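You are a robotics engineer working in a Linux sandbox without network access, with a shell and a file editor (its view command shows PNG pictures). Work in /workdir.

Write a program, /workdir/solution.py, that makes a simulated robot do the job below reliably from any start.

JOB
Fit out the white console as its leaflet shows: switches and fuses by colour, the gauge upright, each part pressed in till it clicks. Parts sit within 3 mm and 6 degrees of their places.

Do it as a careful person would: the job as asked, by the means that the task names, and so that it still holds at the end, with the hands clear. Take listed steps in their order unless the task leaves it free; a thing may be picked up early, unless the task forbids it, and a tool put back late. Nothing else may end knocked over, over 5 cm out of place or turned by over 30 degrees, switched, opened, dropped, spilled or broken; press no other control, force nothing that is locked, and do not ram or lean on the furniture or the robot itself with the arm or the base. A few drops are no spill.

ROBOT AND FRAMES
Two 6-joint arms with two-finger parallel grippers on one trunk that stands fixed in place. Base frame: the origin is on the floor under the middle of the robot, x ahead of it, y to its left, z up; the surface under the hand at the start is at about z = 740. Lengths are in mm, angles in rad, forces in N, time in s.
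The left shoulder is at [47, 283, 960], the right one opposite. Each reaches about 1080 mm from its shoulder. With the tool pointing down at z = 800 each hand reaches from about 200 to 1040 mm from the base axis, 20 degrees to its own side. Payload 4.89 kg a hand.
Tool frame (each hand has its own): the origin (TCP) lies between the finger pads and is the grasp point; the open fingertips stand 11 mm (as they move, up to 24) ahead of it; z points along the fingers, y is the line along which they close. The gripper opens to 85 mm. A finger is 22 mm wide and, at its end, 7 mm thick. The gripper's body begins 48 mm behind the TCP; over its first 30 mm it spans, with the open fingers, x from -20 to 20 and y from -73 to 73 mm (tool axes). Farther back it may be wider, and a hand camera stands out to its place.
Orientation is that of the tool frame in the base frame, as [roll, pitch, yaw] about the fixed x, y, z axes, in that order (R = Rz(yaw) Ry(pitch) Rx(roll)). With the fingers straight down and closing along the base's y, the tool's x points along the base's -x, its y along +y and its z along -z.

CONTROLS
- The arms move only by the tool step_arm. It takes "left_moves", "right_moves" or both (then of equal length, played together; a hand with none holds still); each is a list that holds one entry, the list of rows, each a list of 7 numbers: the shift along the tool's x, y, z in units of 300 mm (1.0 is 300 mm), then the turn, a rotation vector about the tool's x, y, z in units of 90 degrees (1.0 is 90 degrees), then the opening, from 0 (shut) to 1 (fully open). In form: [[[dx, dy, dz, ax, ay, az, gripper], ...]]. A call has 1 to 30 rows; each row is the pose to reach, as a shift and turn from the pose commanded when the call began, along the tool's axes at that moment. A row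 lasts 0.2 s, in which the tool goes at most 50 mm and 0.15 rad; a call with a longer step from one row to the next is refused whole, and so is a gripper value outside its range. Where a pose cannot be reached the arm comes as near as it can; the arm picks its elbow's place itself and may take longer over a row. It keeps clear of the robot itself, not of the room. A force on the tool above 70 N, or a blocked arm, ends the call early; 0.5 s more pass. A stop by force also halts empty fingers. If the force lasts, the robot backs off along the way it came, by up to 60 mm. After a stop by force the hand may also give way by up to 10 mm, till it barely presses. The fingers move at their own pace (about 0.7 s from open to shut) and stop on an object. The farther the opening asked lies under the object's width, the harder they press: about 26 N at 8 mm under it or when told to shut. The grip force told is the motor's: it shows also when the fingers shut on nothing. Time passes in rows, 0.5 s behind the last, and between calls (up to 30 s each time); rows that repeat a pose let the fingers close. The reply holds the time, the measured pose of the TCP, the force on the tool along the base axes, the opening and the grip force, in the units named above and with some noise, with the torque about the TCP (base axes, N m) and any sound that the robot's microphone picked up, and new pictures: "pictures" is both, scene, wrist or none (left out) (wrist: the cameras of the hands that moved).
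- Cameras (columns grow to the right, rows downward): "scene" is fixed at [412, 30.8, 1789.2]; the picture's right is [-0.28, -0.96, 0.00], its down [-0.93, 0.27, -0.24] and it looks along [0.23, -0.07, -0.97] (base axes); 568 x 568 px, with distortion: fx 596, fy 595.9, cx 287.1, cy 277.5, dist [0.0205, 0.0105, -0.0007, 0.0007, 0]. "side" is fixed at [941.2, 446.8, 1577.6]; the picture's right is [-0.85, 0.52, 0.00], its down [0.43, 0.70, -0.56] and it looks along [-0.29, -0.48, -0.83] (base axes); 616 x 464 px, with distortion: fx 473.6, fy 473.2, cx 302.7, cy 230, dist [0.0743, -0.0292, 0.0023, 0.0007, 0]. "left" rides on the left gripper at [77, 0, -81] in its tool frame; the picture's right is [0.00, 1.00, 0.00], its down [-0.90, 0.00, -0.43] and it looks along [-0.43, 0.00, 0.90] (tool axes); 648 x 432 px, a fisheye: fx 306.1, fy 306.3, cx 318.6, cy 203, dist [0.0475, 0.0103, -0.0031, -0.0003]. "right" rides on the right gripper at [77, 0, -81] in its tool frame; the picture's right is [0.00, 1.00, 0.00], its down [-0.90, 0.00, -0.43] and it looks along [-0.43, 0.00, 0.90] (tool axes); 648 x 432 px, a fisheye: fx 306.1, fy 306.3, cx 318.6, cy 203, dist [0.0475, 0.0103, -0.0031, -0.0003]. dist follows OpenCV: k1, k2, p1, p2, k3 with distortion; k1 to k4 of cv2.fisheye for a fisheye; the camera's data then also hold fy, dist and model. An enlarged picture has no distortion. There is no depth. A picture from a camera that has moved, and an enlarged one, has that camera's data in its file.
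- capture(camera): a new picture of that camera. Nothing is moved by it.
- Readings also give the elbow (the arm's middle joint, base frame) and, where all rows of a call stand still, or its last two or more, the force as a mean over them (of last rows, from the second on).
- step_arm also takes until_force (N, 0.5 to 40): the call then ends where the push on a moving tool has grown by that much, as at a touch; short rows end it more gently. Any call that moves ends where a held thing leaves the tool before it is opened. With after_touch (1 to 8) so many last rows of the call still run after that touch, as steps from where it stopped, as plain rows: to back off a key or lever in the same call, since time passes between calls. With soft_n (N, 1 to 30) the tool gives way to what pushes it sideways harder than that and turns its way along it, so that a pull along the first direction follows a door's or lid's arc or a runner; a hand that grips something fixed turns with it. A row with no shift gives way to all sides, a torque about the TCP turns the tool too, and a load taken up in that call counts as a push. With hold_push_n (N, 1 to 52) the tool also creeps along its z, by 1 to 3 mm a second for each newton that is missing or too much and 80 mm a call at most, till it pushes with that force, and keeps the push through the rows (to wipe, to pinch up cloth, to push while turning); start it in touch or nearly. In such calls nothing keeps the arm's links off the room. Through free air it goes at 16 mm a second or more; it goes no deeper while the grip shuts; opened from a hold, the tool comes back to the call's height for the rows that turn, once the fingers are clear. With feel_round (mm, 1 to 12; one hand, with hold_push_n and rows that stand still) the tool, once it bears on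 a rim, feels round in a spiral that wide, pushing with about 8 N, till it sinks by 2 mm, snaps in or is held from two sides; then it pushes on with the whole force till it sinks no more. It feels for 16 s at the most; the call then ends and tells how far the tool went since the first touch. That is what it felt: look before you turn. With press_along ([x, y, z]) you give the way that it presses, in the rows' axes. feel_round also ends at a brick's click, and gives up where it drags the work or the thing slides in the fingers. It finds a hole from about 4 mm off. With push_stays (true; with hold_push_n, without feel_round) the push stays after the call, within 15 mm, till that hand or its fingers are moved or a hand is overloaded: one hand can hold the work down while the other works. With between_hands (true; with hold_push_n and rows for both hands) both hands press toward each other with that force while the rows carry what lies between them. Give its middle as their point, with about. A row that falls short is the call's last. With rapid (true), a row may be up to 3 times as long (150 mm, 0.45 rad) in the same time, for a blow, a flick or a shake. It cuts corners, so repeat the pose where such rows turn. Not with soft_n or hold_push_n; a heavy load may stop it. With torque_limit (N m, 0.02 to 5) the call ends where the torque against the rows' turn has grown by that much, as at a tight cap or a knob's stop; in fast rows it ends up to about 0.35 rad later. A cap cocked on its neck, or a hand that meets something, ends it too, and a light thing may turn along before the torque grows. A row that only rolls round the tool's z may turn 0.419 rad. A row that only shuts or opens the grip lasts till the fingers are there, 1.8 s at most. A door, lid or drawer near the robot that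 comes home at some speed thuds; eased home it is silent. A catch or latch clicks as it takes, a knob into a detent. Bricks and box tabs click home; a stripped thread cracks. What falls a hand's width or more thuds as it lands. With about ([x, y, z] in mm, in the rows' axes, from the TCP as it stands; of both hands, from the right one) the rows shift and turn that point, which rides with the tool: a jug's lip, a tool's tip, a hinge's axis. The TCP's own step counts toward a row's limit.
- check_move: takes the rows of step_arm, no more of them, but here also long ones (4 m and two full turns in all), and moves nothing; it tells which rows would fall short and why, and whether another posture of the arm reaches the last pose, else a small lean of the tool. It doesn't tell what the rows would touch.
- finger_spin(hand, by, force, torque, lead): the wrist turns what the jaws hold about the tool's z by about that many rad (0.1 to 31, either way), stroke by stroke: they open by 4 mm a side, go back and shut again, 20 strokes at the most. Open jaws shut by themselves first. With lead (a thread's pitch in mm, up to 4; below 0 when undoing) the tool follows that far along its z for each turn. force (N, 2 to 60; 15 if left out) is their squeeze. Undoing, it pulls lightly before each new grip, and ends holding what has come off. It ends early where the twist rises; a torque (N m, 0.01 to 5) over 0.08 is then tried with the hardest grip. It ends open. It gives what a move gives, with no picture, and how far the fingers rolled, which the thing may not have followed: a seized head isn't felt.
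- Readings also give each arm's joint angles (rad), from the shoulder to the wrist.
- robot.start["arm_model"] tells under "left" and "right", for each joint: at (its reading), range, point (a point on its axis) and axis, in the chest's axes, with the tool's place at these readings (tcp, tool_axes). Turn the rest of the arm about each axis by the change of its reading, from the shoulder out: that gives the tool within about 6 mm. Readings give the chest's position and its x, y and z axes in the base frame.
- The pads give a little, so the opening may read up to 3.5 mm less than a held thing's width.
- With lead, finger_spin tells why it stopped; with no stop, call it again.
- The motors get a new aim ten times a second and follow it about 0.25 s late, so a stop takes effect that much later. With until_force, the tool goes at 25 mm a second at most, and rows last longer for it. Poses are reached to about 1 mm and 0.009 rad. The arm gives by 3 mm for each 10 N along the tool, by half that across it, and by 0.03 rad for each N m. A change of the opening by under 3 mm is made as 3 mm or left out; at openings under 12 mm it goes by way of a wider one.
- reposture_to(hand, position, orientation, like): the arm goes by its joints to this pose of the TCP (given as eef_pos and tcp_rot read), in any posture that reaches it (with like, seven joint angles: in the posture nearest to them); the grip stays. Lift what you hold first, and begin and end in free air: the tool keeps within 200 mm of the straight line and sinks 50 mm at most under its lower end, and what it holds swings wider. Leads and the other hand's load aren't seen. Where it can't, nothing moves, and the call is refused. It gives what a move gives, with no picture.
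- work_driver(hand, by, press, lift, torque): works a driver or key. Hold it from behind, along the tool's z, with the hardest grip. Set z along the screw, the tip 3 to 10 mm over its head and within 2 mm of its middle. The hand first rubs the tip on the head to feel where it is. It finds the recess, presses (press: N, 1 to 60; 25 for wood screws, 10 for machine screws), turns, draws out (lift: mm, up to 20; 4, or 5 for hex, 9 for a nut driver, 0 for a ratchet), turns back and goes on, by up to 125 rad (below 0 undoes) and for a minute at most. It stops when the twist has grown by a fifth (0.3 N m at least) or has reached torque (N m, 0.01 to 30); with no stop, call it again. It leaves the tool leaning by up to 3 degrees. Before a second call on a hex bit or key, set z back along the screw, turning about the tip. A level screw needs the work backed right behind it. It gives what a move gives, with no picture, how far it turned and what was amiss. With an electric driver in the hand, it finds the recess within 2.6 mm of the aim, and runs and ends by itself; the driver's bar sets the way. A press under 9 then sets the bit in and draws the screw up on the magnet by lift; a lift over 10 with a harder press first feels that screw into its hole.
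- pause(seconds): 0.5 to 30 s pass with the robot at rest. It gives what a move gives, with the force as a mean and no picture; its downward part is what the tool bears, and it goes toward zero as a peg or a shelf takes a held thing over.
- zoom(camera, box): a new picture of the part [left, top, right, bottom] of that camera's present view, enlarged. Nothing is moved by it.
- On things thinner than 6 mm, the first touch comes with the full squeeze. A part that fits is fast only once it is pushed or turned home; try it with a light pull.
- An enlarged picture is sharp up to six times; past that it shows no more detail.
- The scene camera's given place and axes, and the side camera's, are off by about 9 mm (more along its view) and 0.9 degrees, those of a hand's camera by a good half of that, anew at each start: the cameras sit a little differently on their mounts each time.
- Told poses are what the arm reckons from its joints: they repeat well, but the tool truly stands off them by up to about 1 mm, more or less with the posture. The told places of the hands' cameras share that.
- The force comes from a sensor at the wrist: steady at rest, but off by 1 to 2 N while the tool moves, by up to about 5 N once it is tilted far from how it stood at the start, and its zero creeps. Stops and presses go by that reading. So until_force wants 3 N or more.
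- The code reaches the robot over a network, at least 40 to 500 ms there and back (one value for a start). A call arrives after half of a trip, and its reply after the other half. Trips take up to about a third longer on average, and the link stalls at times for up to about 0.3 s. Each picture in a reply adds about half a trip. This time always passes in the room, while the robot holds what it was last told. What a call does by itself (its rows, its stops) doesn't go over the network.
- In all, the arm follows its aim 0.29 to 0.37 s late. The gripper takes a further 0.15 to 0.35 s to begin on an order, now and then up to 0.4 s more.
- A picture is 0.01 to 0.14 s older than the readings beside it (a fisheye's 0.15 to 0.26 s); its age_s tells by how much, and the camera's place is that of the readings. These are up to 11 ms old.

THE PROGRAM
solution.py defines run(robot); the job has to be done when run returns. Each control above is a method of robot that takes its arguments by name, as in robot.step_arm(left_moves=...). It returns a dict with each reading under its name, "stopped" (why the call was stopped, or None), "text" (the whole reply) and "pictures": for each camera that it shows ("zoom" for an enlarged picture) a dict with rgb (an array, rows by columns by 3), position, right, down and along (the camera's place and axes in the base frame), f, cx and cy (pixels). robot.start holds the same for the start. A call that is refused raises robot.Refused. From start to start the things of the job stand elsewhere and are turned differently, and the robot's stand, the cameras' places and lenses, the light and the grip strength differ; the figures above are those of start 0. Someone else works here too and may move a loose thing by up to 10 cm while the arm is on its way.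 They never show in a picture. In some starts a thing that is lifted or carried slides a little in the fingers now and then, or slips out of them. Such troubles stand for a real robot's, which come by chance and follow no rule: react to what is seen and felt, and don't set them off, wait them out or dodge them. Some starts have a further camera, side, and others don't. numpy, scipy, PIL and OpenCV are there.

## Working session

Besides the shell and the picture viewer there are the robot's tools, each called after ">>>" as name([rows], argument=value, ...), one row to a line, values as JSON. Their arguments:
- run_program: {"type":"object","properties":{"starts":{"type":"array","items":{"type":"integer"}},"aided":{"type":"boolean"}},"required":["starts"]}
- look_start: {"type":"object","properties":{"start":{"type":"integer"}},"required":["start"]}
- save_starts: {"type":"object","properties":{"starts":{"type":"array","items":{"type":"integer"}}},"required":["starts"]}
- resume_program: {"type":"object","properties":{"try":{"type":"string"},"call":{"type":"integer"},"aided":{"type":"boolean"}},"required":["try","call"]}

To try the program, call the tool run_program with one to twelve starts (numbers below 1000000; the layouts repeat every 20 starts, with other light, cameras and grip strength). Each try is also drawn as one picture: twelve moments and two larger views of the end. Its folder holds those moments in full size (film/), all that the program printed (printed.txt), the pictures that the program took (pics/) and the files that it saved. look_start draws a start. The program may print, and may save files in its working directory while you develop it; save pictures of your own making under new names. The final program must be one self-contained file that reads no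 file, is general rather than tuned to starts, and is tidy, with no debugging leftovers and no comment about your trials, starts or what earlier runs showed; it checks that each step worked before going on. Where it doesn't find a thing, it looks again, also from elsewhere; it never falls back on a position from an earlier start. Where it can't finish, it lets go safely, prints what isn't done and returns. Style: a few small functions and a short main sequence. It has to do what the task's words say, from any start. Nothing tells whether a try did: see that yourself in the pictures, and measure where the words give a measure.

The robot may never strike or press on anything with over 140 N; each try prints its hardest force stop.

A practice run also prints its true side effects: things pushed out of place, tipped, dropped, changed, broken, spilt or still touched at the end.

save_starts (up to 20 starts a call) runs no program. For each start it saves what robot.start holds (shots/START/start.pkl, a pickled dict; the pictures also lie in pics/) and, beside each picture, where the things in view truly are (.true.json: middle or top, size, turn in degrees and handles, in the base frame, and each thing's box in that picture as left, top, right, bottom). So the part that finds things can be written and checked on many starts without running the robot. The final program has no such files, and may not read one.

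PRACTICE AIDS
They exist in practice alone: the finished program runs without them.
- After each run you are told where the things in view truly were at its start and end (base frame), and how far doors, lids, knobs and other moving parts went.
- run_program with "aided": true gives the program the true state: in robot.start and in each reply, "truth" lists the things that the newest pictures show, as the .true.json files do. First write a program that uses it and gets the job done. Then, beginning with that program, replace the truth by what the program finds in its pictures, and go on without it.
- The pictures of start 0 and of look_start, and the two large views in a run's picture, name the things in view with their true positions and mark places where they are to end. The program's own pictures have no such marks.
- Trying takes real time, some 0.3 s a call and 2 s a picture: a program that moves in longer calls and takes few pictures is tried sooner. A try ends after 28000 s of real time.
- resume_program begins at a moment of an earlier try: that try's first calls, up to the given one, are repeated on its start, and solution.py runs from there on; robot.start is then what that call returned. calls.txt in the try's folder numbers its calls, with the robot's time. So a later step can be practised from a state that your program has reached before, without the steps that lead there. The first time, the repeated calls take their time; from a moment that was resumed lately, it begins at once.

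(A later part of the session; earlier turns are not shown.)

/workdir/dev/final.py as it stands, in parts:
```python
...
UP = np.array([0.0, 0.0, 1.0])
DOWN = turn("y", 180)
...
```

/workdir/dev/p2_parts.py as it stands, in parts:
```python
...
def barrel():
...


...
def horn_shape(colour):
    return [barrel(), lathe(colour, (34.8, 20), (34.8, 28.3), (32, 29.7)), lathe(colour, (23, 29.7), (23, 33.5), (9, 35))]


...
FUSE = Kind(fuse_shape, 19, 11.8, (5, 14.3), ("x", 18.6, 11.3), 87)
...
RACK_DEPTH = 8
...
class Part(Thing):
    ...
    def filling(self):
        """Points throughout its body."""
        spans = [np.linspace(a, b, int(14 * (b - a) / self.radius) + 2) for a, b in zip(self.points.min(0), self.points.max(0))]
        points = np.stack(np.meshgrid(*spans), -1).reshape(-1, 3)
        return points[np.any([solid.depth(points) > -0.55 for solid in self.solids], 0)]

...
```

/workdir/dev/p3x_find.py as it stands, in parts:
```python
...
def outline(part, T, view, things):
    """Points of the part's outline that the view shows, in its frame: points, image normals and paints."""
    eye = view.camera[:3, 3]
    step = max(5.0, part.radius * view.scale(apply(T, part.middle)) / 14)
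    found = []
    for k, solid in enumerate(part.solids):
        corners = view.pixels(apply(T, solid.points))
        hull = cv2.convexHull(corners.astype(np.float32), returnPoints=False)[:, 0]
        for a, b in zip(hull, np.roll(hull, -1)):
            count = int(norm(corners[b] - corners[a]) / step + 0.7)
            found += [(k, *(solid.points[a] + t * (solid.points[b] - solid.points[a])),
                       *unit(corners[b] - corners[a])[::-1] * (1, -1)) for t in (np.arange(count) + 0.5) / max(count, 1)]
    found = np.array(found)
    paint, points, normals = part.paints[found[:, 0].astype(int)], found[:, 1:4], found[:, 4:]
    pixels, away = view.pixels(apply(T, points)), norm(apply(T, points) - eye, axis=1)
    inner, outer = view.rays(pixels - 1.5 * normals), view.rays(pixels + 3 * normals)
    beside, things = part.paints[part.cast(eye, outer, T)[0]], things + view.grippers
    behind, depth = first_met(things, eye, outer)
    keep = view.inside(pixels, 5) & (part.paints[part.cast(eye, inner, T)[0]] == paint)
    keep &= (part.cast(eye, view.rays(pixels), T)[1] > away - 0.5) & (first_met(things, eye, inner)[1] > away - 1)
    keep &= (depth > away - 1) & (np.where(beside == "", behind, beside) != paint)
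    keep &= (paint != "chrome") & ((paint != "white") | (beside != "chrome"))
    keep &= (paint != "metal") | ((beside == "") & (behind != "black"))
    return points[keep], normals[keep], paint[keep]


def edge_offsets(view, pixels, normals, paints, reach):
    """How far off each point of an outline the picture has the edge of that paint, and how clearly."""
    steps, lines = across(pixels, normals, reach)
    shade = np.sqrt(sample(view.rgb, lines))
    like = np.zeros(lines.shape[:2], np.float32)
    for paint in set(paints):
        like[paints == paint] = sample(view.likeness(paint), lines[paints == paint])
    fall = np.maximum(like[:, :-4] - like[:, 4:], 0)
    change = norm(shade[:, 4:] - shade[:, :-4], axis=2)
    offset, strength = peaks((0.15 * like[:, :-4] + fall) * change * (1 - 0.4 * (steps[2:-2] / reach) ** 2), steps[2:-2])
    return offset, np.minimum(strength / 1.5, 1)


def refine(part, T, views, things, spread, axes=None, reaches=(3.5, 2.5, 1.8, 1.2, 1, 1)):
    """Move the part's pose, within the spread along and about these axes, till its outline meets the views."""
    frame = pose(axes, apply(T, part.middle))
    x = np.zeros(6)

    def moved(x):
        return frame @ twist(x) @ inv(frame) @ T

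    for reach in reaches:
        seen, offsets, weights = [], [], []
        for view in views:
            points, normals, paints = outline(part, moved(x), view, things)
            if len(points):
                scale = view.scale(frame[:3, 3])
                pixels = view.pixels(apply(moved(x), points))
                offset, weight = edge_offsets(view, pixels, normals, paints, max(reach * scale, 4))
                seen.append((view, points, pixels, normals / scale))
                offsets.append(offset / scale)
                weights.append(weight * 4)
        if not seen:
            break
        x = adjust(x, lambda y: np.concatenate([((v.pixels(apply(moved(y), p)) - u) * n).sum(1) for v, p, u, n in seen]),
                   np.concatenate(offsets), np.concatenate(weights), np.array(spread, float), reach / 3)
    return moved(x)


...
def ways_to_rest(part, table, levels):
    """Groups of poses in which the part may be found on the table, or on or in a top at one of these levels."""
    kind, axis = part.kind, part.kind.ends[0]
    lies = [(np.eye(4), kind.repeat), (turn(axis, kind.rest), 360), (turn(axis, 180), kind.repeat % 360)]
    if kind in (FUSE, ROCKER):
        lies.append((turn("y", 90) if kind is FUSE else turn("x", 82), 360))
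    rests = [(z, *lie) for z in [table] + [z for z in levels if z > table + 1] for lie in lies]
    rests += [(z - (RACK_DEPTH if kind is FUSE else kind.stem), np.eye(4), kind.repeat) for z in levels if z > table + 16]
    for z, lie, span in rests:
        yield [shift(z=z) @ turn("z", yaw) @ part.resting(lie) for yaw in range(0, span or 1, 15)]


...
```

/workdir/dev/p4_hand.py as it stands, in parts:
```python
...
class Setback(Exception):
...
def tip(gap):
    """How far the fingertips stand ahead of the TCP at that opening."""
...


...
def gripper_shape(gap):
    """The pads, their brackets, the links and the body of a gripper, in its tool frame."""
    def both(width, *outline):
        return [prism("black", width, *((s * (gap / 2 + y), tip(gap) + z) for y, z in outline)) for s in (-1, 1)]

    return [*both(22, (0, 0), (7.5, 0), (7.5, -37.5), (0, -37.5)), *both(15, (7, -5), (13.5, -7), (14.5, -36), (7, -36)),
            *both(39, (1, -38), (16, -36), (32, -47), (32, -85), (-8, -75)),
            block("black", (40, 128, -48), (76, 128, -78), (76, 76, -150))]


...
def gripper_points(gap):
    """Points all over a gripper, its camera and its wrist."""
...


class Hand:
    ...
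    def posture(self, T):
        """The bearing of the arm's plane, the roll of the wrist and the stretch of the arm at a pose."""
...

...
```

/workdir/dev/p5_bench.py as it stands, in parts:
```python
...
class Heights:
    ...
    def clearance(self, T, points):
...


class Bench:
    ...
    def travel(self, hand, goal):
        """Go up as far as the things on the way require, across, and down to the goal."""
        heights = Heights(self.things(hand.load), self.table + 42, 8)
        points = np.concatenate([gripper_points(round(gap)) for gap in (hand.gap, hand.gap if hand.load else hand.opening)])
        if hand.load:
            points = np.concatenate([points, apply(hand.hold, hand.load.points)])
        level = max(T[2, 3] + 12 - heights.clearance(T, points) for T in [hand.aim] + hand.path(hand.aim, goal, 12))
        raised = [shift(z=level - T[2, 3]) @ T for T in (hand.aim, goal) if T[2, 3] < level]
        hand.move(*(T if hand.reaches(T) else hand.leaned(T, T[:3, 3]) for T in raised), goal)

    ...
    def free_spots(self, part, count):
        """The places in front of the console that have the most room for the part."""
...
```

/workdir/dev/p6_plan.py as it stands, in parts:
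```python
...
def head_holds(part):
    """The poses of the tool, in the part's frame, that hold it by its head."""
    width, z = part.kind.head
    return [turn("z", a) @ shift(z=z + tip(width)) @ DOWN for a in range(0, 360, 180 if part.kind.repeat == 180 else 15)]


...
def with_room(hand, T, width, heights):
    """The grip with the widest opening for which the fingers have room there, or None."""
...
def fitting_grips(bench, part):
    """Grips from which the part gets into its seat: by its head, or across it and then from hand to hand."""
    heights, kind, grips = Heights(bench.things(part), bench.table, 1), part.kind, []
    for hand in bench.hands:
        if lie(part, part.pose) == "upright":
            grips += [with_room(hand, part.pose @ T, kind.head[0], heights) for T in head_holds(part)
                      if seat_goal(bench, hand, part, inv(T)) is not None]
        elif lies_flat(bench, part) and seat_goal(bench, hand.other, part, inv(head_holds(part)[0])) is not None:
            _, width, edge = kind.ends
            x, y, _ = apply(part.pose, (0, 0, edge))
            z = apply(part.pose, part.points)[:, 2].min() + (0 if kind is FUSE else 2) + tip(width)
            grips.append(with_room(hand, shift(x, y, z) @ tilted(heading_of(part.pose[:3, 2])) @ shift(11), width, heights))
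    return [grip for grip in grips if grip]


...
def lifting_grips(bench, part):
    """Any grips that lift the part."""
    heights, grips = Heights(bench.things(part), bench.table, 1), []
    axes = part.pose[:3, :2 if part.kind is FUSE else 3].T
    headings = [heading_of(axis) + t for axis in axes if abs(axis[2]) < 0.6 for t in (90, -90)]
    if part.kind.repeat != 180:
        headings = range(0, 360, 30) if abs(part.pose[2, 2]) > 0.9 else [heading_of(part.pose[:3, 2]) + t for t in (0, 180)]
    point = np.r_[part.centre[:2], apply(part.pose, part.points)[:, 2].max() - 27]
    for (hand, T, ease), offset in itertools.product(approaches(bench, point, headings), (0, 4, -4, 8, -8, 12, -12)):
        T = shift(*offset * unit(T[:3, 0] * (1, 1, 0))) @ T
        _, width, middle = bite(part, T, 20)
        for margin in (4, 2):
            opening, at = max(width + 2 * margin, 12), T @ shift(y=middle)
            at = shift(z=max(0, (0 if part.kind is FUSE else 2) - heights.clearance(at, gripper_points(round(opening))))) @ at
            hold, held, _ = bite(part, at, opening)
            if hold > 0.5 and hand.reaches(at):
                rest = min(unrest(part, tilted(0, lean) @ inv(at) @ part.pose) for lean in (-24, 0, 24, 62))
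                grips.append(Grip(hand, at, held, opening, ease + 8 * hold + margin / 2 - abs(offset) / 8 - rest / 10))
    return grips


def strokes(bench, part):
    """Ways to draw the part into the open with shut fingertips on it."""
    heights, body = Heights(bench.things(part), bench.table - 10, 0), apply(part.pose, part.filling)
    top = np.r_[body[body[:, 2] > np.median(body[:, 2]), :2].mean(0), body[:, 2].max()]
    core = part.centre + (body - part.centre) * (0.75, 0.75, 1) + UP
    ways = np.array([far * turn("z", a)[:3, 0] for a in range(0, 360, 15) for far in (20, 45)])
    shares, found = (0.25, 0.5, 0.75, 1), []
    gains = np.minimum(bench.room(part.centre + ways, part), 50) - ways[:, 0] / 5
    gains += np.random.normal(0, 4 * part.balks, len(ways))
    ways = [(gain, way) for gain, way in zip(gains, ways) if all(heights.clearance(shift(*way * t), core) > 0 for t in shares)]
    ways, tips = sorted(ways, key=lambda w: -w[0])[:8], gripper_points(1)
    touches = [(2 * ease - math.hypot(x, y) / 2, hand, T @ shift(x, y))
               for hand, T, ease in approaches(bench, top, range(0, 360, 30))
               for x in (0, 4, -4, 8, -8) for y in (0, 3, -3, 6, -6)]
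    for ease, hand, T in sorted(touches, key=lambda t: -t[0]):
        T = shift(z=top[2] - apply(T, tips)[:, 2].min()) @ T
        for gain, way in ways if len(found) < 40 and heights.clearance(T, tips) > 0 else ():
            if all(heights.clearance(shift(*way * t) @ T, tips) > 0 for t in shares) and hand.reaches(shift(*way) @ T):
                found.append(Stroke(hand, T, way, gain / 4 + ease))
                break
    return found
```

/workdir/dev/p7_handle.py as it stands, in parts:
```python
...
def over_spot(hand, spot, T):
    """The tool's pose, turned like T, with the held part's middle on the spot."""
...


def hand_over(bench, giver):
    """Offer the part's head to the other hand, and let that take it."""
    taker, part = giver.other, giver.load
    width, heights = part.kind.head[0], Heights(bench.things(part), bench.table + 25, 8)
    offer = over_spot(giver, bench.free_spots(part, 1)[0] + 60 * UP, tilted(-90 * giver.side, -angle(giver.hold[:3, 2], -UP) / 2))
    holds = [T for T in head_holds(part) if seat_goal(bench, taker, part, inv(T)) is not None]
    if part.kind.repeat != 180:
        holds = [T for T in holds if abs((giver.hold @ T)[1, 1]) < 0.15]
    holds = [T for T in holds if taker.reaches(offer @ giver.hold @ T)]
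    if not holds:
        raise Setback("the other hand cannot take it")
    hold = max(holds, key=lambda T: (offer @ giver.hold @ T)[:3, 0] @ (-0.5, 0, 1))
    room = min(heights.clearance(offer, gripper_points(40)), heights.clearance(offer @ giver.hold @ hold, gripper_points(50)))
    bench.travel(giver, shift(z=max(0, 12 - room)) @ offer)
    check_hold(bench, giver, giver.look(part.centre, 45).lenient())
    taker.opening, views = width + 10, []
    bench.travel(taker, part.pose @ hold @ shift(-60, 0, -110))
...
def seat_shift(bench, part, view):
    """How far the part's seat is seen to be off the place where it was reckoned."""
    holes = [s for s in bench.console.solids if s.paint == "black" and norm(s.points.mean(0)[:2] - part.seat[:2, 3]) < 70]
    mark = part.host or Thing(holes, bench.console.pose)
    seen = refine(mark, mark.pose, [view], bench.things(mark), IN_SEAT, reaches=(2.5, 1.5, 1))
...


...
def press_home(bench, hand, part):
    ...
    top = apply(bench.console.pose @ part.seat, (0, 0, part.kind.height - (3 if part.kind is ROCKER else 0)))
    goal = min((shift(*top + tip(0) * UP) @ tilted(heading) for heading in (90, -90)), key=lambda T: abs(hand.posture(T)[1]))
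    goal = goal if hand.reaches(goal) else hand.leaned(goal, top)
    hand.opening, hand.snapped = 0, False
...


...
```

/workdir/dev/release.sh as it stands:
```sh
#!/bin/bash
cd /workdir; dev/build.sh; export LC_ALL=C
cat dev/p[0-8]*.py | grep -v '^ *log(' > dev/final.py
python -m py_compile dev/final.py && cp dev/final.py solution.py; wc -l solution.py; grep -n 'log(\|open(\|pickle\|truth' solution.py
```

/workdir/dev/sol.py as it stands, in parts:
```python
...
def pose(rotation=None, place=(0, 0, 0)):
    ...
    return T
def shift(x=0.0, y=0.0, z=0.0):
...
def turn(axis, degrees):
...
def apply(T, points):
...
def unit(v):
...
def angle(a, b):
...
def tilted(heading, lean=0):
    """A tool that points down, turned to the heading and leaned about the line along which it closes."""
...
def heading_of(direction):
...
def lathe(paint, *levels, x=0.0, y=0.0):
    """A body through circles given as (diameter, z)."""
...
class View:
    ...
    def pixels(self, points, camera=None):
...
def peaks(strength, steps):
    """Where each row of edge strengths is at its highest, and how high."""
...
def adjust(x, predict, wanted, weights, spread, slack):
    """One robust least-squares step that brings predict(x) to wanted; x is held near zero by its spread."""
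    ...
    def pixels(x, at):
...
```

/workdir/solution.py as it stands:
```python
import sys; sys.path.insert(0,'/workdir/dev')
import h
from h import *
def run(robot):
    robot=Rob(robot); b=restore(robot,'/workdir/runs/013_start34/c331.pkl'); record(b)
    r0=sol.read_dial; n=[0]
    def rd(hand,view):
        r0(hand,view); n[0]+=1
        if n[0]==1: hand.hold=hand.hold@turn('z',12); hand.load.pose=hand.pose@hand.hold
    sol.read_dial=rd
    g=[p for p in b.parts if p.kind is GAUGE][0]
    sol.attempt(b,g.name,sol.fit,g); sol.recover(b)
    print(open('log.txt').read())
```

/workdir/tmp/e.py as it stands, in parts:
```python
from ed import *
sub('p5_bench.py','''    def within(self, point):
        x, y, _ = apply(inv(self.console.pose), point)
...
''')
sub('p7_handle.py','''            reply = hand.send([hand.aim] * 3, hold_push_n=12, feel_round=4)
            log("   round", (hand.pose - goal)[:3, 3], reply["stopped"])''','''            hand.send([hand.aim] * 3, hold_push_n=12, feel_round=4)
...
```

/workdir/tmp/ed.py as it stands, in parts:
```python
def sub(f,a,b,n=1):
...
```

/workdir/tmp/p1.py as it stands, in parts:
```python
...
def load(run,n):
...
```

```bash
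cd /workdir/tmp && python - <<'E'
from ed import *
sub('p2_parts.py','''    return [barrel(), lathe(colour, (34.8, 20), (34.8, 28.3), (32, 29.7)), lathe(colour, (23, 29.7), (23, 33.5), (9, 35))]''',
'''    return [barrel(), lathe(colour, (34.8, 20), (34.8, 28.3), (32, 29.7)),
            lathe(colour, (23, 29.7), (23, 33.5), (9, 35))]''')
sub('p2_parts.py','''        spans = [np.linspace(a, b, int(14 * (b - a) / self.radius) + 2) for a, b in zip(self.points.min(0), self.points.max(0))]''',
'''        spans = [np.linspace(a, b, int(14 * (b - a) / self.radius) + 2)
                 for a, b in zip(self.points.min(0), self.points.max(0))]''')
sub('p3x_find.py','''            count = int(norm(corners[b] - corners[a]) / step + 0.7)
            found += [(k, *(solid.points[a] + t * (solid.points[b] - solid.points[a])),
                       *unit(corners[b] - corners[a])[::-1] * (1, -1)) for t in (np.arange(count) + 0.5) / max(count, 1)]''',
'''            count = int(norm(corners[b] - corners[a]) / step + 0.7)
            normal = unit(corners[b] - corners[a])[::-1] * (1, -1)
            found += [(k, *(solid.points[a] + t * (solid.points[b] - solid.points[a])), *normal)
                      for t in (np.arange(count) + 0.5) / max(count, 1)]''')
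sub('p3x_find.py','''    offset, strength = peaks((0.15 * like[:, :-4] + fall) * change * (1 - 0.4 * (steps[2:-2] / reach) ** 2), steps[2:-2])''',
'''    nearness = 1 - 0.4 * (steps[2:-2] / reach) ** 2
    offset, strength = peaks((0.15 * like[:, :-4] + fall) * change * nearness, steps[2:-2])''')
sub('p3x_find.py','''        x = adjust(x, lambda y: np.concatenate([((v.pixels(apply(moved(y), p)) - u) * n).sum(1) for v, p, u, n in seen]),
''','''        x = adjust(x, lambda y: np.concatenate([((v.pixels(apply(moved(y), p)) - u) * n).sum(1)
                                                for v, p, u, n in seen]),
''')
sub('p3x_find.py','''    rests += [(z - (RACK_DEPTH if kind is FUSE else kind.stem), np.eye(4), kind.repeat) for z in levels if z > table + 16]''',
'''    sink = RACK_DEPTH if kind is FUSE else kind.stem
    rests += [(z - sink, np.eye(4), kind.repeat) for z in levels if z > table + 16]''')
sub('p4_hand.py','''    return [*both(22, (0, 0), (7.5, 0), (7.5, -37.5), (0, -37.5)), *both(15, (7, -5), (13.5, -7), (14.5, -36), (7, -36)),
''','''    return [*both(22, (0, 0), (7.5, 0), (7.5, -37.5), (0, -37.5)),
            *both(15, (7, -5), (13.5, -7), (14.5, -36), (7, -36)),
''')
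sub('p5_bench.py','''        points = np.concatenate([gripper_points(round(gap)) for gap in (hand.gap, hand.gap if hand.load else hand.opening)])
        if hand.load:
            points = np.concatenate([points, apply(hand.hold, hand.load.points)])
''','''        besides = apply(hand.hold, hand.load.points) if hand.load else gripper_points(round(hand.opening))
        points = np.concatenate([gripper_points(round(hand.gap)), besides])
''')
sub('p6_plan.py','''    return [turn("z", a) @ shift(z=z + tip(width)) @ DOWN for a in range(0, 360, 180 if part.kind.repeat == 180 else 15)]''',
'''    step = 180 if part.kind.repeat == 180 else 15
    return [turn("z", a) @ shift(z=z + tip(width)) @ DOWN for a in range(0, 360, step)]''')
sub('p6_plan.py','''            grips.append(with_room(hand, shift(x, y, z) @ tilted(heading_of(part.pose[:3, 2])) @ shift(11), width, heights))''',
'''            T = shift(x, y, z) @ tilted(heading_of(part.pose[:3, 2])) @ shift(11)
            grips.append(with_room(hand, T, width, heights))''')
sub('p6_plan.py','''        headings = range(0, 360, 30) if abs(part.pose[2, 2]) > 0.9 else [heading_of(part.pose[:3, 2]) + t for t in (0, 180)]''',
'''        on_end = abs(part.pose[2, 2]) > 0.9
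        headings = range(0, 360, 30) if on_end else [heading_of(part.pose[:3, 2]) + t for t in (0, 180)]''')
sub('p6_plan.py','''            at = shift(z=max(0, (0 if part.kind is FUSE else 2) - heights.clearance(at, gripper_points(round(opening))))) @ at''',
'''            room = heights.clearance(at, gripper_points(round(opening)))
            at = shift(z=max(0, (0 if part.kind is FUSE else 2) - room)) @ at''')
sub('p6_plan.py','''    ways = [(gain, way) for gain, way in zip(gains, ways) if all(heights.clearance(shift(*way * t), core) > 0 for t in shares)]''',
'''    ways = [(gain, way) for gain, way in zip(gains, ways)
            if all(heights.clearance(shift(*way * t), core) > 0 for t in shares)]''')
sub('p7_handle.py','''    offer = over_spot(giver, bench.free_spots(part, 1)[0] + 60 * UP, tilted(-90 * giver.side, -angle(giver.hold[:3, 2], -UP) / 2))''',
'''    halfway = tilted(-90 * giver.side, -angle(giver.hold[:3, 2], -UP) / 2)
    offer = over_spot(giver, bench.free_spots(part, 1)[0] + 60 * UP, halfway)''')
sub('p7_handle.py','''    room = min(heights.clearance(offer, gripper_points(40)), heights.clearance(offer @ giver.hold @ hold, gripper_points(50)))''',
'''    room = min(heights.clearance(offer, gripper_points(40)),
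               heights.clearance(offer @ giver.hold @ hold, gripper_points(50)))''')
sub('p7_handle.py','''    holes = [s for s in bench.console.solids if s.paint == "black" and norm(s.points.mean(0)[:2] - part.seat[:2, 3]) < 70]''',
'''    holes = [s for s in bench.console.solids
             if s.paint == "black" and norm(s.points.mean(0)[:2] - part.seat[:2, 3]) < 70]''')
sub('p7_handle.py','''    goal = min((shift(*top + tip(0) * UP) @ tilted(heading) for heading in (90, -90)), key=lambda T: abs(hand.posture(T)[1]))''',
'''    goal = min((shift(*top + tip(0) * UP) @ tilted(heading) for heading in (90, -90)),
               key=lambda T: abs(hand.posture(T)[1]))''')
E
cd /workdir && dev/release.sh && awk 'length>120{print FNR": "length}' solution.py; python -m pyflakes solution.py 2>&1 | head
```

```text
1588 solution.py
1350:    gauge, span, shades = hand.load, np.arange(-18, 18.1, 0.4), np.log(view.rgb.min(2) + 10)
python3.13: No module named pyflakes
```

>>> run_program(starts=[94,82,84,85,87,88,89,90,91,97])

```text
start 94: the program ran to its end; ended at 1097 s after 486 calls; force stops 0; side effects: none; picture: runs/023_start94/film.png
truly, at the start (base frame, mm): green rocker switch middle [494.0, 164.0, 752.0], turned 66.0 degrees; white rocker switch middle [482.0, -21.0, 752.0], turned 81.0 degrees; red rocker switch middle [613.0, 213.0, 757.0], turned -51.0 degrees; blue rocker switch middle [445.0, 242.0, 752.0], turned -108.0 degrees; yellow rocker switch middle [499.0, 307.0, 752.0], turned -93.0 degrees; red fuse middle [660.0, 332.0, 745.0], turned -99.0 degrees; purple fuse middle [772.0, 117.0, 742.0], turned -56.0 degrees; blue fuse middle [691.0, 267.0, 762.0], turned -88.0 degrees; yellow fuse middle [689.0, 306.0, 762.0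], turned -88.0 degrees; green fuse middle [766.0, 221.0, 742.0], turned 26.0 degrees; volt gauge middle [664.0, -233.0, 755.0], turned 89.0 degrees; black power outlet middle [492.0, -202.0, 756.0], turned 133.0 degrees; blue dust cap middle [546.0, -277.0, 750.0], turned -171.0 degrees; orange horn button middle [762.0, -77.0, 757.0], turned 121.0 degrees; grey battery switch middle [795.0, -387.0, 763.0], turned -44.0 degrees; red battery key middle [463.0, -283.0, 748.0], turned 75.0 degrees
truly, at the end (base frame, mm): green rocker switch middle [585.0, 84.0, 777.0], turned -90.0 degrees; white rocker switch middle [585.0, 47.0, 777.0], turned -90.0 degrees; red rocker switch middle [585.0, 10.0, 777.0], turned -90.0 degrees; blue rocker switch middle [585.0, -27.0, 777.0], turned -90.0 degrees; yellow rocker switch middle [585.0, -64.0, 777.0], turned -90.0 degrees; red fuse middle [640.0, 84.0, 779.0], turned 90.0 degrees; purple fuse middle [640.0, 46.0, 779.0], turned 90.0 degrees; blue fuse middle [640.0, 9.0, 779.0], turned 90.0 degrees; yellow fuse middle [640.0, -28.0, 779.0], turned -90.0 degrees; green fuse middle [640.0, -64.0, 779.0], turned 90.0 degrees; volt gauge middle [688.0, 75.0, 776.0], turned -89.0 degrees; black power outlet middle [688.0, 10.0, 776.0], turned 158.0 degrees; blue dust cap middle [688.0, 10.0, 794.0], turned -141.0 degrees; orange horn button middle [688.0, -55.0, 778.0], turned 118.0 degrees; grey battery switch middle [624.0, -117.0, 782.0], turned -26.0 degrees; red battery key middle [624.0, -117.0, 810.0], turned 90.0 degrees
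blue fuse: it has slipped out of the fingers
All parts are fitted.

start 82: the program ran to its end; ended at 1294 s after 550 calls; force stops 0; side effects: none; picture: runs/023_start82/film.png
truly, at the start (base frame, mm): green rocker switch middle [628.0, 115.0, 752.0], turned 148.0 degrees; white rocker switch middle [528.0, 128.0, 752.0], turned -172.0 degrees; red rocker switch middle [624.0, 221.0, 752.0], turned 179.0 degrees; blue rocker switch middle [465.0, 142.0, 752.0], turned -79.0 degrees; yellow rocker switch middle [566.0, 324.0, 752.0], turned 12.0 degrees; red fuse middle [842.0, 204.0, 742.0], turned 172.0 degrees; purple fuse middle [765.0, 101.0, 742.0], turned -179.0 degrees; blue fuse middle [803.0, 201.0, 742.0], turned 17.0 degrees; yellow fuse middle [570.0, 202.0, 742.0], turned 40.0 degrees; green fuse middle [764.0, 155.0, 742.0], turned -20.0 degrees; volt gauge middle [644.0, -295.0, 755.0], turned -122.0 degrees; black power outlet middle [567.0, -462.0, 756.0], turned -107.0 degrees; blue dust cap middle [416.0, -361.0, 750.0], turned -32.0 degrees; orange horn button middle [710.0, -299.0, 757.0], turned -39.0 degrees; grey battery switch middle [790.0, -430.0, 763.0], turned -100.0 degrees; red battery key middle [453.0, -163.0, 748.0], turned 4.0 degrees
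truly, at the end (base frame, mm): green rocker switch middle [584.0, 34.0, 777.0], turned -90.0 degrees; white rocker switch middle [584.0, -3.0, 777.0], turned -90.0 degrees; red rocker switch middle [584.0, -40.0, 777.0], turned -90.0 degrees; blue rocker switch middle [584.0, -77.0, 777.0], turned -90.0 degrees; yellow rocker switch middle [584.0, -114.0, 777.0], turned -90.0 degrees; red fuse middle [639.0, 34.0, 779.0], turned 90.0 degrees; purple fuse middle [639.0, -3.0, 779.0], turned 90.0 degrees; blue fuse middle [639.0, -40.0, 779.0], turned 90.0 degrees; yellow fuse middle [639.0, -77.0, 779.0], turned 90.0 degrees; green fuse middle [639.0, -114.0, 779.0], turned 90.0 degrees; volt gauge middle [687.0, 25.0, 776.0], turned -89.0 degrees; black power outlet middle [687.0, -40.0, 776.0], turned -73.0 degrees; blue dust cap middle [687.0, -40.0, 794.0], turned 2.0 degrees; orange horn button middle [687.0, -105.0, 778.0], turned -23.0 degrees; grey battery switch middle [623.0, -167.0, 782.0], turned -68.0 degrees; red battery key middle [623.0, -167.0, 810.0], turned -90.0 degrees
yellow rocker: it has slipped out of the fingers
yellow rocker: it has slipped out of the fingers
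yellow rocker: it is not where it was seen
red key: it has slipped out of the fingers
red key: it is not where it was seen
All parts are fitted.

start 84: the program ran to its end; ended at 1065 s after 500 calls; force stops 1, the hardest at 70 N; side effects: none; picture: runs/023_start84/film.png
truly, at the start (base frame, mm): green rocker switch middle [656.0, 225.0, 757.0], turned -60.0 degrees; white rocker switch middle [523.0, 204.0, 757.0], turned -129.0 degrees; red rocker switch middle [674.0, 329.0, 752.0], turned 137.0 degrees; blue rocker switch middle [545.0, 263.0, 752.0], turned -85.0 degrees; yellow rocker switch middle [440.0, 241.0, 752.0], turned 26.0 degrees; red fuse middle [799.0, 359.0, 742.0], turned -92.0 degrees; purple fuse middle [812.0, 227.0, 742.0], turned -113.0 degrees; blue fuse middle [842.0, 278.0, 742.0], turned 173.0 degrees; yellow fuse middle [618.0, 379.0, 742.0], turned -75.0 degrees; green fuse middle [724.0, 277.0, 742.0], turned 84.0 degrees; volt gauge middle [746.0, -227.0, 755.0], turned 121.0 degrees; black power outlet middle [682.0, -195.0, 756.0], turned 166.0 degrees; blue dust cap middle [551.0, -135.0, 750.0], turned 35.0 degrees; orange horn button middle [455.0, -3.0, 757.0], turned -8.0 degrees; grey battery switch middle [715.0, -345.0, 763.0], turned -168.0 degrees; red battery key middle [416.0, -183.0, 748.0], turned 167.0 degrees
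truly, at the end (base frame, mm): green rocker switch middle [635.0, 134.0, 777.0], turned -90.0 degrees; white rocker switch middle [635.0, 97.0, 777.0], turned 90.0 degrees; red rocker switch middle [635.0, 60.0, 777.0], turned -90.0 degrees; blue rocker switch middle [634.0, 23.0, 777.0], turned -90.0 degrees; yellow rocker switch middle [634.0, -14.0, 777.0], turned -90.0 degrees; red fuse middle [690.0, 133.0, 779.0], turned 90.0 degrees; purple fuse middle [690.0, 97.0, 779.0], turned 90.0 degrees; blue fuse middle [690.0, 60.0, 779.0], turned 90.0 degrees; yellow fuse middle [689.0, 22.0, 779.0], turned 90.0 degrees; green fuse middle [689.0, -14.0, 779.0], turned 90.0 degrees; volt gauge middle [738.0, 124.0, 776.0], turned -90.0 degrees; black power outlet middle [738.0, 59.0, 776.0], turned -177.0 degrees; blue dust cap middle [738.0, 59.0, 794.0], turned 50.0 degrees; orange horn button middle [737.0, -6.0, 778.0], turned -24.0 degrees; grey battery switch middle [673.0, -67.0, 782.0], turned -155.0 degrees; red battery key middle [673.0, -67.0, 810.0], turned 90.0 degrees
All parts are fitted.

start 85: the program ran to its end; ended at 1258 s after 533 calls; force stops 1, the hardest at 70 N; side effects: none; picture: runs/023_start85/film.png
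truly, at the start (base frame, mm): green rocker switch middle [724.0, 227.0, 757.0], turned -92.0 degrees; white rocker switch middle [543.0, 146.0, 752.0], turned -77.0 degrees; red rocker switch middle [694.0, 301.0, 752.0], turned 60.0 degrees; blue rocker switch middle [593.0, 326.0, 752.0], turned -103.0 degrees; yellow rocker switch middle [596.0, 419.0, 752.0], turned 59.0 degrees; red fuse middle [892.0, 215.0, 742.0], turned 98.0 degrees; purple fuse middle [851.0, 201.0, 742.0], turned 54.0 degrees; blue fuse middle [750.0, 308.0, 742.0], turned -89.0 degrees; yellow fuse middle [869.0, 299.0, 742.0], turned 146.0 degrees; green fuse middle [838.0, 245.0, 746.0], turned 138.0 degrees; volt gauge middle [807.0, -165.0, 755.0], turned -4.0 degrees; black power outlet middle [528.0, 43.0, 756.0], turned 109.0 degrees; blue dust cap middle [737.0, -183.0, 750.0], turned 146.0 degrees; orange horn button middle [465.0, -219.0, 757.0], turned 178.0 degrees; grey battery switch middle [727.0, -378.0, 763.0], turned 18.0 degrees; red battery key middle [471.0, -136.0, 748.0], turned 141.0 degrees
truly, at the end (base frame, mm): green rocker switch middle [685.0, 134.0, 777.0], turned -90.0 degrees; white rocker switch middle [685.0, 97.0, 777.0], turned -90.0 degrees; red rocker switch middle [684.0, 60.0, 777.0], turned -90.0 degrees; blue rocker switch middle [684.0, 23.0, 777.0], turned -90.0 degrees; yellow rocker switch middle [684.0, -14.0, 777.0], turned -90.0 degrees; red fuse middle [740.0, 134.0, 779.0], turned 90.0 degrees; purple fuse middle [740.0, 97.0, 779.0], turned 90.0 degrees; blue fuse middle [739.0, 60.0, 779.0], turned 90.0 degrees; yellow fuse middle [739.0, 23.0, 779.0], turned 90.0 degrees; green fuse middle [739.0, -14.0, 779.0], turned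 90.0 degrees; volt gauge middle [788.0, 124.0, 776.0], turned -90.0 degrees; black power outlet middle [787.0, 59.0, 776.0], turned 128.0 degrees; blue dust cap middle [787.0, 59.0, 794.0], turned 172.0 degrees; orange horn button middle [787.0, -6.0, 778.0], turned 174.0 degrees; grey battery switch middle [723.0, -67.0, 782.0], turned 46.0 degrees; red battery key middle [723.0, -67.0, 810.0], turned 90.0 degrees
All parts are fitted.

start 87: the program ran to its end; ended at 1300 s after 562 calls; force stops 0; side effects: none; picture: runs/023_start87/film.png
truly, at the start (base frame, mm): green rocker switch middle [647.0, 267.0, 752.0], turned 2.0 degrees; white rocker switch middle [533.0, 283.0, 752.0], turned 158.0 degrees; red rocker switch middle [607.0, 369.0, 757.0], turned -105.0 degrees; blue rocker switch middle [462.0, 303.0, 752.0], turned -40.0 degrees; yellow rocker switch middle [611.0, 433.0, 752.0], turned -74.0 degrees; red fuse middle [598.0, 309.0, 742.0], turned -164.0 degrees; purple fuse middle [768.0, 156.0, 742.0], turned 151.0 degrees; blue fuse middle [669.0, 375.0, 742.0], turned 147.0 degrees; yellow fuse middle [916.0, 430.0, 742.0], turned -4.0 degrees; green fuse middle [769.0, 261.0, 742.0], turned -58.0 degrees; volt gauge middle [719.0, -186.0, 755.0], turned 101.0 degrees; black power outlet middle [464.0, 64.0, 756.0], turned 135.0 degrees; blue dust cap middle [546.0, -107.0, 750.0], turned -78.0 degrees; orange horn button middle [637.0, -118.0, 757.0], turned -106.0 degrees; grey battery switch middle [748.0, -265.0, 763.0], turned 166.0 degrees; red battery key middle [654.0, -296.0, 748.0], turned 108.0 degrees
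truly, at the end (base frame, mm): green rocker switch middle [585.0, 184.0, 777.0], turned -90.0 degrees; white rocker switch middle [585.0, 147.0, 777.0], turned -90.0 degrees; red rocker switch middle [585.0, 110.0, 777.0], turned 90.0 degrees; blue rocker switch middle [584.0, 73.0, 777.0], turned -90.0 degrees; yellow rocker switch middle [584.0, 36.0, 777.0], turned 90.0 degrees; red fuse middle [640.0, 184.0, 779.0], turned 90.0 degrees; purple fuse middle [640.0, 147.0, 779.0], turned 90.0 degrees; blue fuse middle [640.0, 110.0, 779.0], turned 90.0 degrees; yellow fuse middle [639.0, 73.0, 779.0], turned 90.0 degrees; green fuse middle [639.0, 36.0, 779.0], turned 90.0 degrees; volt gauge middle [688.0, 175.0, 776.0], turned -89.0 degrees; black power outlet middle [688.0, 110.0, 776.0], turned 144.0 degrees; blue dust cap middle [688.0, 110.0, 794.0], turned -67.0 degrees; orange horn button middle [687.0, 45.0, 778.0], turned -93.0 degrees; grey battery switch middle [623.0, -17.0, 782.0], turned -167.0 degrees; red battery key middle [623.0, -17.0, 810.0], turned 90.0 degrees
yellow fuse: the fingers stopped at 0.0 mm instead of 19.0 mm
yellow rocker: it has slipped out of the fingers
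All parts are fitted.

start 88: the program ran to its end; ended at 1024 s after 465 calls; force stops 0; side effects: none; picture: runs/023_start88/film.png
truly, at the start (base frame, mm): green rocker switch middle [676.0, 175.0, 752.0], turned 106.0 degrees; white rocker switch middle [507.0, 60.0, 757.0], turned -117.0 degrees; red rocker switch middle [683.0, 247.0, 752.0], turned -26.0 degrees; blue rocker switch middle [516.0, 200.0, 752.0], turned 16.0 degrees; yellow rocker switch middle [496.0, 300.0, 752.0], turned -76.0 degrees; red fuse middle [572.0, 295.0, 742.0], turned -90.0 degrees; purple fuse middle [801.0, 170.0, 742.0], turned -60.0 degrees; blue fuse middle [910.0, 234.0, 742.0], turned 73.0 degrees; yellow fuse middle [829.0, 256.0, 742.0], turned 151.0 degrees; green fuse middle [760.0, 215.0, 762.0], turned -90.0 degrees; volt gauge middle [858.0, -296.0, 755.0], turned 37.0 degrees; black power outlet middle [837.0, -26.0, 756.0], turned 115.0 degrees; blue dust cap middle [820.0, -198.0, 750.0], turned 87.0 degrees; orange horn button middle [652.0, -233.0, 757.0], turned -48.0 degrees; grey battery switch middle [758.0, -293.0, 763.0], turned 92.0 degrees; red battery key middle [488.0, -88.0, 748.0], turned -131.0 degrees
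truly, at the end (base frame, mm): green rocker switch middle [634.0, 84.0, 777.0], turned -90.0 degrees; white rocker switch middle [634.0, 47.0, 777.0], turned -90.0 degrees; red rocker switch middle [634.0, 10.0, 777.0], turned -90.0 degrees; blue rocker switch middle [634.0, -27.0, 777.0], turned -90.0 degrees; yellow rocker switch middle [633.0, -64.0, 777.0], turned -90.0 degrees; red fuse middle [689.0, 84.0, 779.0], turned 90.0 degrees; purple fuse middle [689.0, 47.0, 779.0], turned 90.0 degrees; blue fuse middle [689.0, 10.0, 779.0], turned 90.0 degrees; yellow fuse middle [689.0, -27.0, 779.0], turned 90.0 degrees; green fuse middle [688.0, -64.0, 779.0], turned -90.0 degrees; volt gauge middle [737.0, 75.0, 776.0], turned -90.0 degrees; black power outlet middle [737.0, 10.0, 776.0], turned 138.0 degrees; blue dust cap middle [737.0, 10.0, 794.0], turned 113.0 degrees; orange horn button middle [736.0, -55.0, 778.0], turned -45.0 degrees; grey battery switch middle [672.0, -117.0, 782.0], turned 109.0 degrees; red battery key middle [672.0, -117.0, 810.0], turned 90.0 degrees
All parts are fitted.

start 89: the program ran to its end; ended at 1298 s after 630 calls; force stops 0; side effects: none; picture: runs/023_start89/film.png
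truly, at the start (base frame, mm): green rocker switch middle [632.0, 302.0, 752.0], turned -103.0 degrees; white rocker switch middle [346.0, 243.0, 752.0], turned -140.0 degrees; red rocker switch middle [509.0, 334.0, 757.0], turned -106.0 degrees; blue rocker switch middle [415.0, 315.0, 752.0], turned 58.0 degrees; yellow rocker switch middle [545.0, 493.0, 752.0], turned -23.0 degrees; red fuse middle [743.0, 473.0, 744.0], turned -35.0 degrees; purple fuse middle [645.0, 364.0, 742.0], turned -79.0 degrees; blue fuse middle [710.0, 405.0, 762.0], turned -90.0 degrees; yellow fuse middle [619.0, 473.0, 742.0], turned 27.0 degrees; green fuse middle [785.0, 317.0, 742.0], turned -136.0 degrees; volt gauge middle [695.0, -80.0, 755.0], turned -11.0 degrees; black power outlet middle [794.0, -58.0, 756.0], turned 167.0 degrees; blue dust cap middle [472.0, 115.0, 750.0], turned 11.0 degrees; orange horn button middle [595.0, -243.0, 757.0], turned 78.0 degrees; grey battery switch middle [572.0, -99.0, 763.0], turned 171.0 degrees; red battery key middle [828.0, -132.0, 748.0], turned 143.0 degrees
truly, at the end (base frame, mm): green rocker switch middle [583.0, 234.0, 777.0], turned -90.0 degrees; white rocker switch middle [583.0, 197.0, 777.0], turned 89.0 degrees; red rocker switch middle [583.0, 160.0, 777.0], turned 90.0 degrees; blue rocker switch middle [583.0, 123.0, 777.0], turned -90.0 degrees; yellow rocker switch middle [583.0, 86.0, 777.0], turned -90.0 degrees; red fuse middle [638.0, 234.0, 779.0], turned -90.0 degrees; purple fuse middle [638.0, 197.0, 779.0], turned 90.0 degrees; blue fuse middle [638.0, 160.0, 779.0], turned 90.0 degrees; yellow fuse middle [638.0, 123.0, 779.0], turned 90.0 degrees; green fuse middle [638.0, 86.0, 779.0],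 turned 90.0 degrees; volt gauge middle [686.0, 225.0, 776.0], turned -91.0 degrees; black power outlet middle [686.0, 160.0, 776.0], turned -177.0 degrees; blue dust cap middle [686.0, 160.0, 794.0], turned 23.0 degrees; orange horn button middle [686.0, 95.0, 778.0], turned 109.0 degrees; grey battery switch middle [623.0, 33.0, 782.0], turned -173.0 degrees; red battery key middle [623.0, 33.0, 810.0], turned 90.0 degrees
red fuse: it has slipped out of the fingers
red fuse: the fingers stopped at 0.0 mm instead of 5.0 mm
red fuse: the fingers stopped at 0.0 mm instead of 5.0 mm
green rocker: it is no longer where it was
green rocker: it is not where it was seen
All parts are fitted.

start 90: the program ran to its end; ended at 987 s after 448 calls; force stops 0; side effects: none; picture: runs/023_start90/film.png
truly, at the start (base frame, mm): green rocker switch middle [619.0, 269.0, 757.0], turned -92.0 degrees; white rocker switch middle [467.0, 275.0, 752.0], turned -100.0 degrees; red rocker switch middle [628.0, 349.0, 752.0], turned -63.0 degrees; blue rocker switch middle [555.0, 280.0, 757.0], turned -101.0 degrees; yellow rocker switch middle [582.0, 434.0, 752.0], turned -49.0 degrees; red fuse middle [710.0, 395.0, 762.0], turned -90.0 degrees; purple fuse middle [771.0, 264.0, 742.0], turned 31.0 degrees; blue fuse middle [760.0, 336.0, 742.0], turned 155.0 degrees; yellow fuse middle [814.0, 348.0, 742.0], turned -70.0 degrees; green fuse middle [778.0, 211.0, 742.0], turned -21.0 degrees; volt gauge middle [665.0, -263.0, 755.0], turned -80.0 degrees; black power outlet middle [700.0, -174.0, 756.0], turned -165.0 degrees; blue dust cap middle [536.0, -294.0, 750.0], turned -160.0 degrees; orange horn button middle [785.0, 118.0, 757.0],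 turned -166.0 degrees; grey battery switch middle [809.0, -222.0, 763.0], turned 145.0 degrees; red battery key middle [490.0, -75.0, 748.0], turned 103.0 degrees
truly, at the end (base frame, mm): green rocker switch middle [584.0, 184.0, 777.0], turned 90.0 degrees; white rocker switch middle [584.0, 147.0, 777.0], turned -90.0 degrees; red rocker switch middle [584.0, 110.0, 777.0], turned -90.0 degrees; blue rocker switch middle [584.0, 73.0, 777.0], turned 90.0 degrees; yellow rocker switch middle [584.0, 36.0, 777.0], turned -90.0 degrees; red fuse middle [639.0, 184.0, 779.0], turned 90.0 degrees; purple fuse middle [639.0, 147.0, 779.0], turned 90.0 degrees; blue fuse middle [639.0, 110.0, 779.0], turned -90.0 degrees; yellow fuse middle [639.0, 73.0, 779.0], turned 90.0 degrees; green fuse middle [639.0, 36.0, 779.0], turned 90.0 degrees; volt gauge middle [687.0, 174.0, 776.0], turned -90.0 degrees; black power outlet middle [687.0, 109.0, 776.0], turned -151.0 degrees; blue dust cap middle [687.0, 109.0, 794.0], turned -129.0 degrees; orange horn button middle [687.0, 44.0, 778.0], turned -160.0 degrees; grey battery switch middle [622.0, -17.0, 782.0], turned 174.0 degrees; red battery key middle [622.0, -17.0, 810.0], turned 90.0 degrees
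All parts are fitted.

start 91: the program ran to its end; ended at 1041 s after 483 calls; force stops 0; side effects: none; picture: runs/023_start91/film.png
truly, at the start (base frame, mm): green rocker switch middle [731.0, 247.0, 757.0], turned -94.0 degrees; white rocker switch middle [534.0, 157.0, 752.0], turned 17.0 degrees; red rocker switch middle [621.0, 235.0, 757.0], turned -115.0 degrees; blue rocker switch middle [681.0, 330.0, 752.0], turned 170.0 degrees; yellow rocker switch middle [532.0, 277.0, 752.0], turned 148.0 degrees; red fuse middle [978.0, 345.0, 742.0], turned 80.0 degrees; purple fuse middle [855.0, 193.0, 742.0], turned 4.0 degrees; blue fuse middle [833.0, 284.0, 748.0], turned -69.0 degrees; yellow fuse middle [677.0, 259.0, 742.0], turned 145.0 degrees; green fuse middle [878.0, 290.0, 742.0], turned -26.0 degrees; volt gauge middle [833.0, -263.0, 755.0], turned 180.0 degrees; black power outlet middle [647.0, -208.0, 756.0], turned 169.0 degrees; blue dust cap middle [570.0, -60.0, 750.0], turned 122.0 degrees; orange horn button middle [903.0, -251.0, 757.0], turned 119.0 degrees; grey battery switch middle [692.0, -376.0, 763.0], turned 155.0 degrees; red battery key middle [544.0, 36.0, 748.0], turned -108.0 degrees
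truly, at the end (base frame, mm): green rocker switch middle [684.0, 134.0, 777.0], turned 90.0 degrees; white rocker switch middle [684.0, 97.0, 777.0], turned -90.0 degrees; red rocker switch middle [684.0, 60.0, 777.0], turned 90.0 degrees; blue rocker switch middle [685.0, 23.0, 777.0], turned -90.0 degrees; yellow rocker switch middle [685.0, -14.0, 777.0], turned -90.0 degrees; red fuse middle [739.0, 134.0, 779.0], turned 90.0 degrees; purple fuse middle [739.0, 97.0, 779.0], turned 90.0 degrees; blue fuse middle [739.0, 61.0, 779.0], turned 91.0 degrees; yellow fuse middle [740.0, 23.0, 779.0], turned 90.0 degrees; green fuse middle [740.0, -14.0, 779.0], turned 90.0 degrees; volt gauge middle [787.0, 125.0, 776.0], turned -89.0 degrees; black power outlet middle [787.0, 60.0, 776.0], turned -162.0 degrees; blue dust cap middle [787.0, 60.0, 794.0], turned 123.0 degrees; orange horn button middle [788.0, -5.0, 778.0], turned 131.0 degrees; grey battery switch middle [724.0, -67.0, 782.0], turned 172.0 degrees; red battery key middle [724.0, -67.0, 810.0], turned 90.0 degrees
All parts are fitted.

start 97: the program ran to its end; ended at 1104 s after 469 calls; force stops 0; side effects: none; picture: runs/023_start97/film.png
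truly, at the start (base frame, mm): green rocker switch middle [636.0, 187.0, 752.0], turned -176.0 degrees; white rocker switch middle [538.0, 144.0, 752.0], turned -135.0 degrees; red rocker switch middle [652.0, 254.0, 757.0], turned -85.0 degrees; blue rocker switch middle [561.0, 232.0, 752.0], turned 15.0 degrees; yellow rocker switch middle [591.0, 303.0, 752.0], turned -78.0 degrees; red fuse middle [773.0, 317.0, 762.0], turned -94.0 degrees; purple fuse middle [698.0, 175.0, 742.0], turned 28.0 degrees; blue fuse middle [824.0, 251.0, 742.0], turned -7.0 degrees; yellow fuse middle [743.0, 315.0, 745.0], turned -90.0 degrees; green fuse middle [705.0, 263.0, 742.0], turned -68.0 degrees; volt gauge middle [659.0, -236.0, 755.0], turned 27.0 degrees; black power outlet middle [492.0, 7.0, 756.0], turned 35.0 degrees; blue dust cap middle [808.0, -152.0, 750.0], turned 42.0 degrees; orange horn button middle [499.0, -149.0, 757.0], turned 40.0 degrees; grey battery switch middle [897.0, -317.0, 763.0], turned -13.0 degrees; red battery key middle [504.0, -342.0, 748.0], turned -179.0 degrees
truly, at the end (base frame, mm): green rocker switch middle [633.0, 83.0, 777.0], turned -90.0 degrees; white rocker switch middle [633.0, 46.0, 777.0], turned -90.0 degrees; red rocker switch middle [633.0, 9.0, 777.0], turned -90.0 degrees; blue rocker switch middle [634.0, -28.0, 777.0], turned -90.0 degrees; yellow rocker switch middle [634.0, -65.0, 777.0], turned -90.0 degrees; red fuse middle [688.0, 84.0, 779.0], turned 90.0 degrees; purple fuse middle [688.0, 47.0, 779.0], turned 90.0 degrees; blue fuse middle [688.0, 10.0, 779.0], turned 90.0 degrees; yellow fuse middle [689.0, -27.0, 779.0], turned 90.0 degrees; green fuse middle [689.0, -64.0, 779.0], turned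 90.0 degrees; volt gauge middle [736.0, 75.0, 776.0], turned -90.0 degrees; black power outlet middle [736.0, 10.0, 776.0], turned 57.0 degrees; blue dust cap middle [736.0, 10.0, 794.0], turned 58.0 degrees; orange horn button middle [737.0, -55.0, 778.0], turned 39.0 degrees; grey battery switch middle [673.0, -118.0, 782.0], turned -40.0 degrees; red battery key middle [673.0, -118.0, 810.0], turned 90.0 degrees
All parts are fitted.
```

View /workdir/runs/023_start84/film.png

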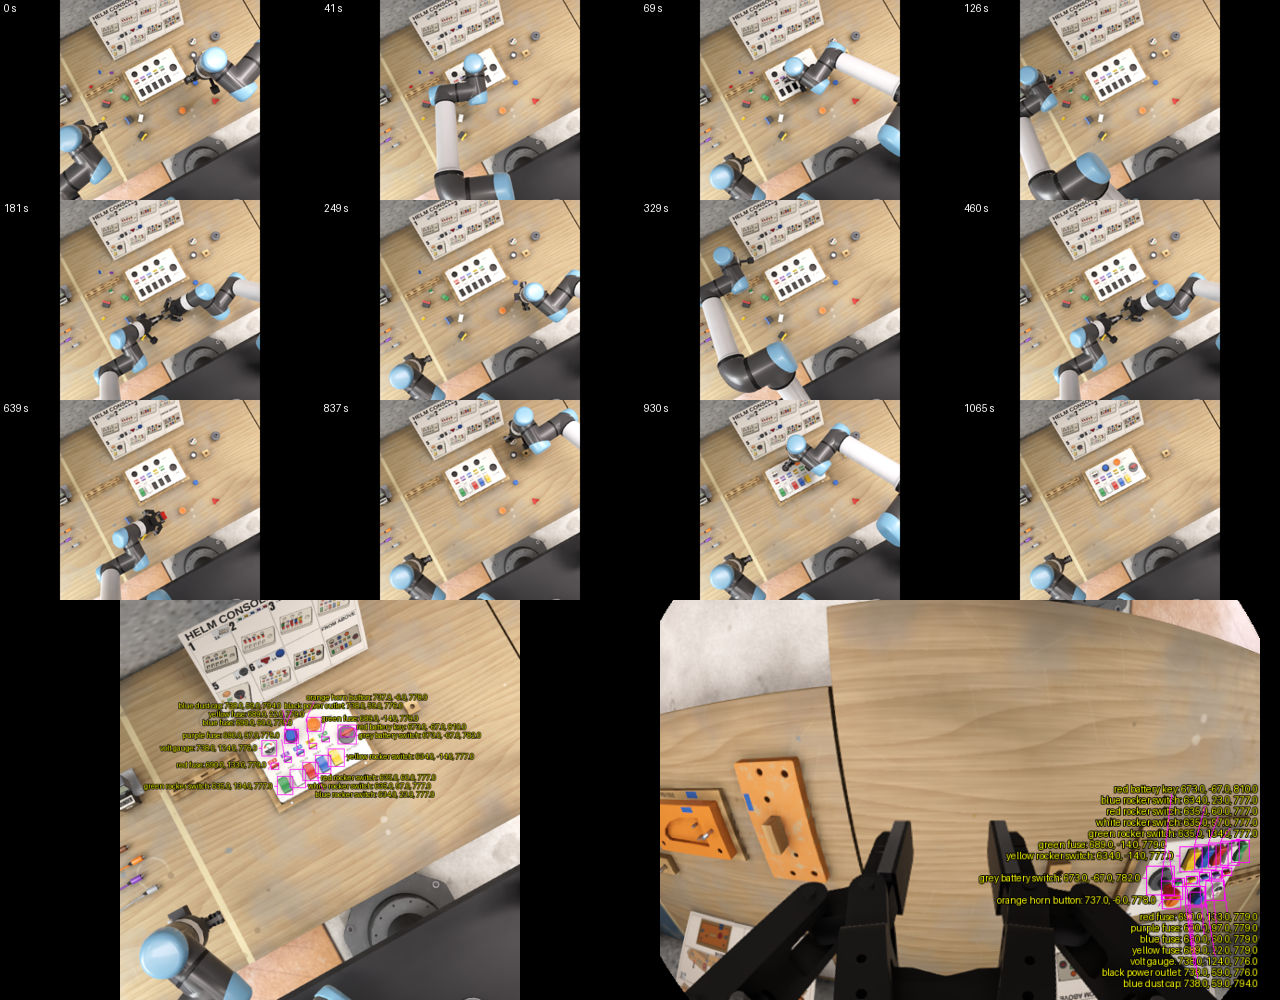

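```bash
cd /workdir && md5sum solution.py && cp solution.py dev/final_023.py; grep -v "step_arm$\|zoom$" runs/023_start84/calls.txt runs/023_start85/calls.txt | head; cp dev/t2.py solution.py
```

```text
949c1458b13a9c66b590c64956a178fb  solution.py
```

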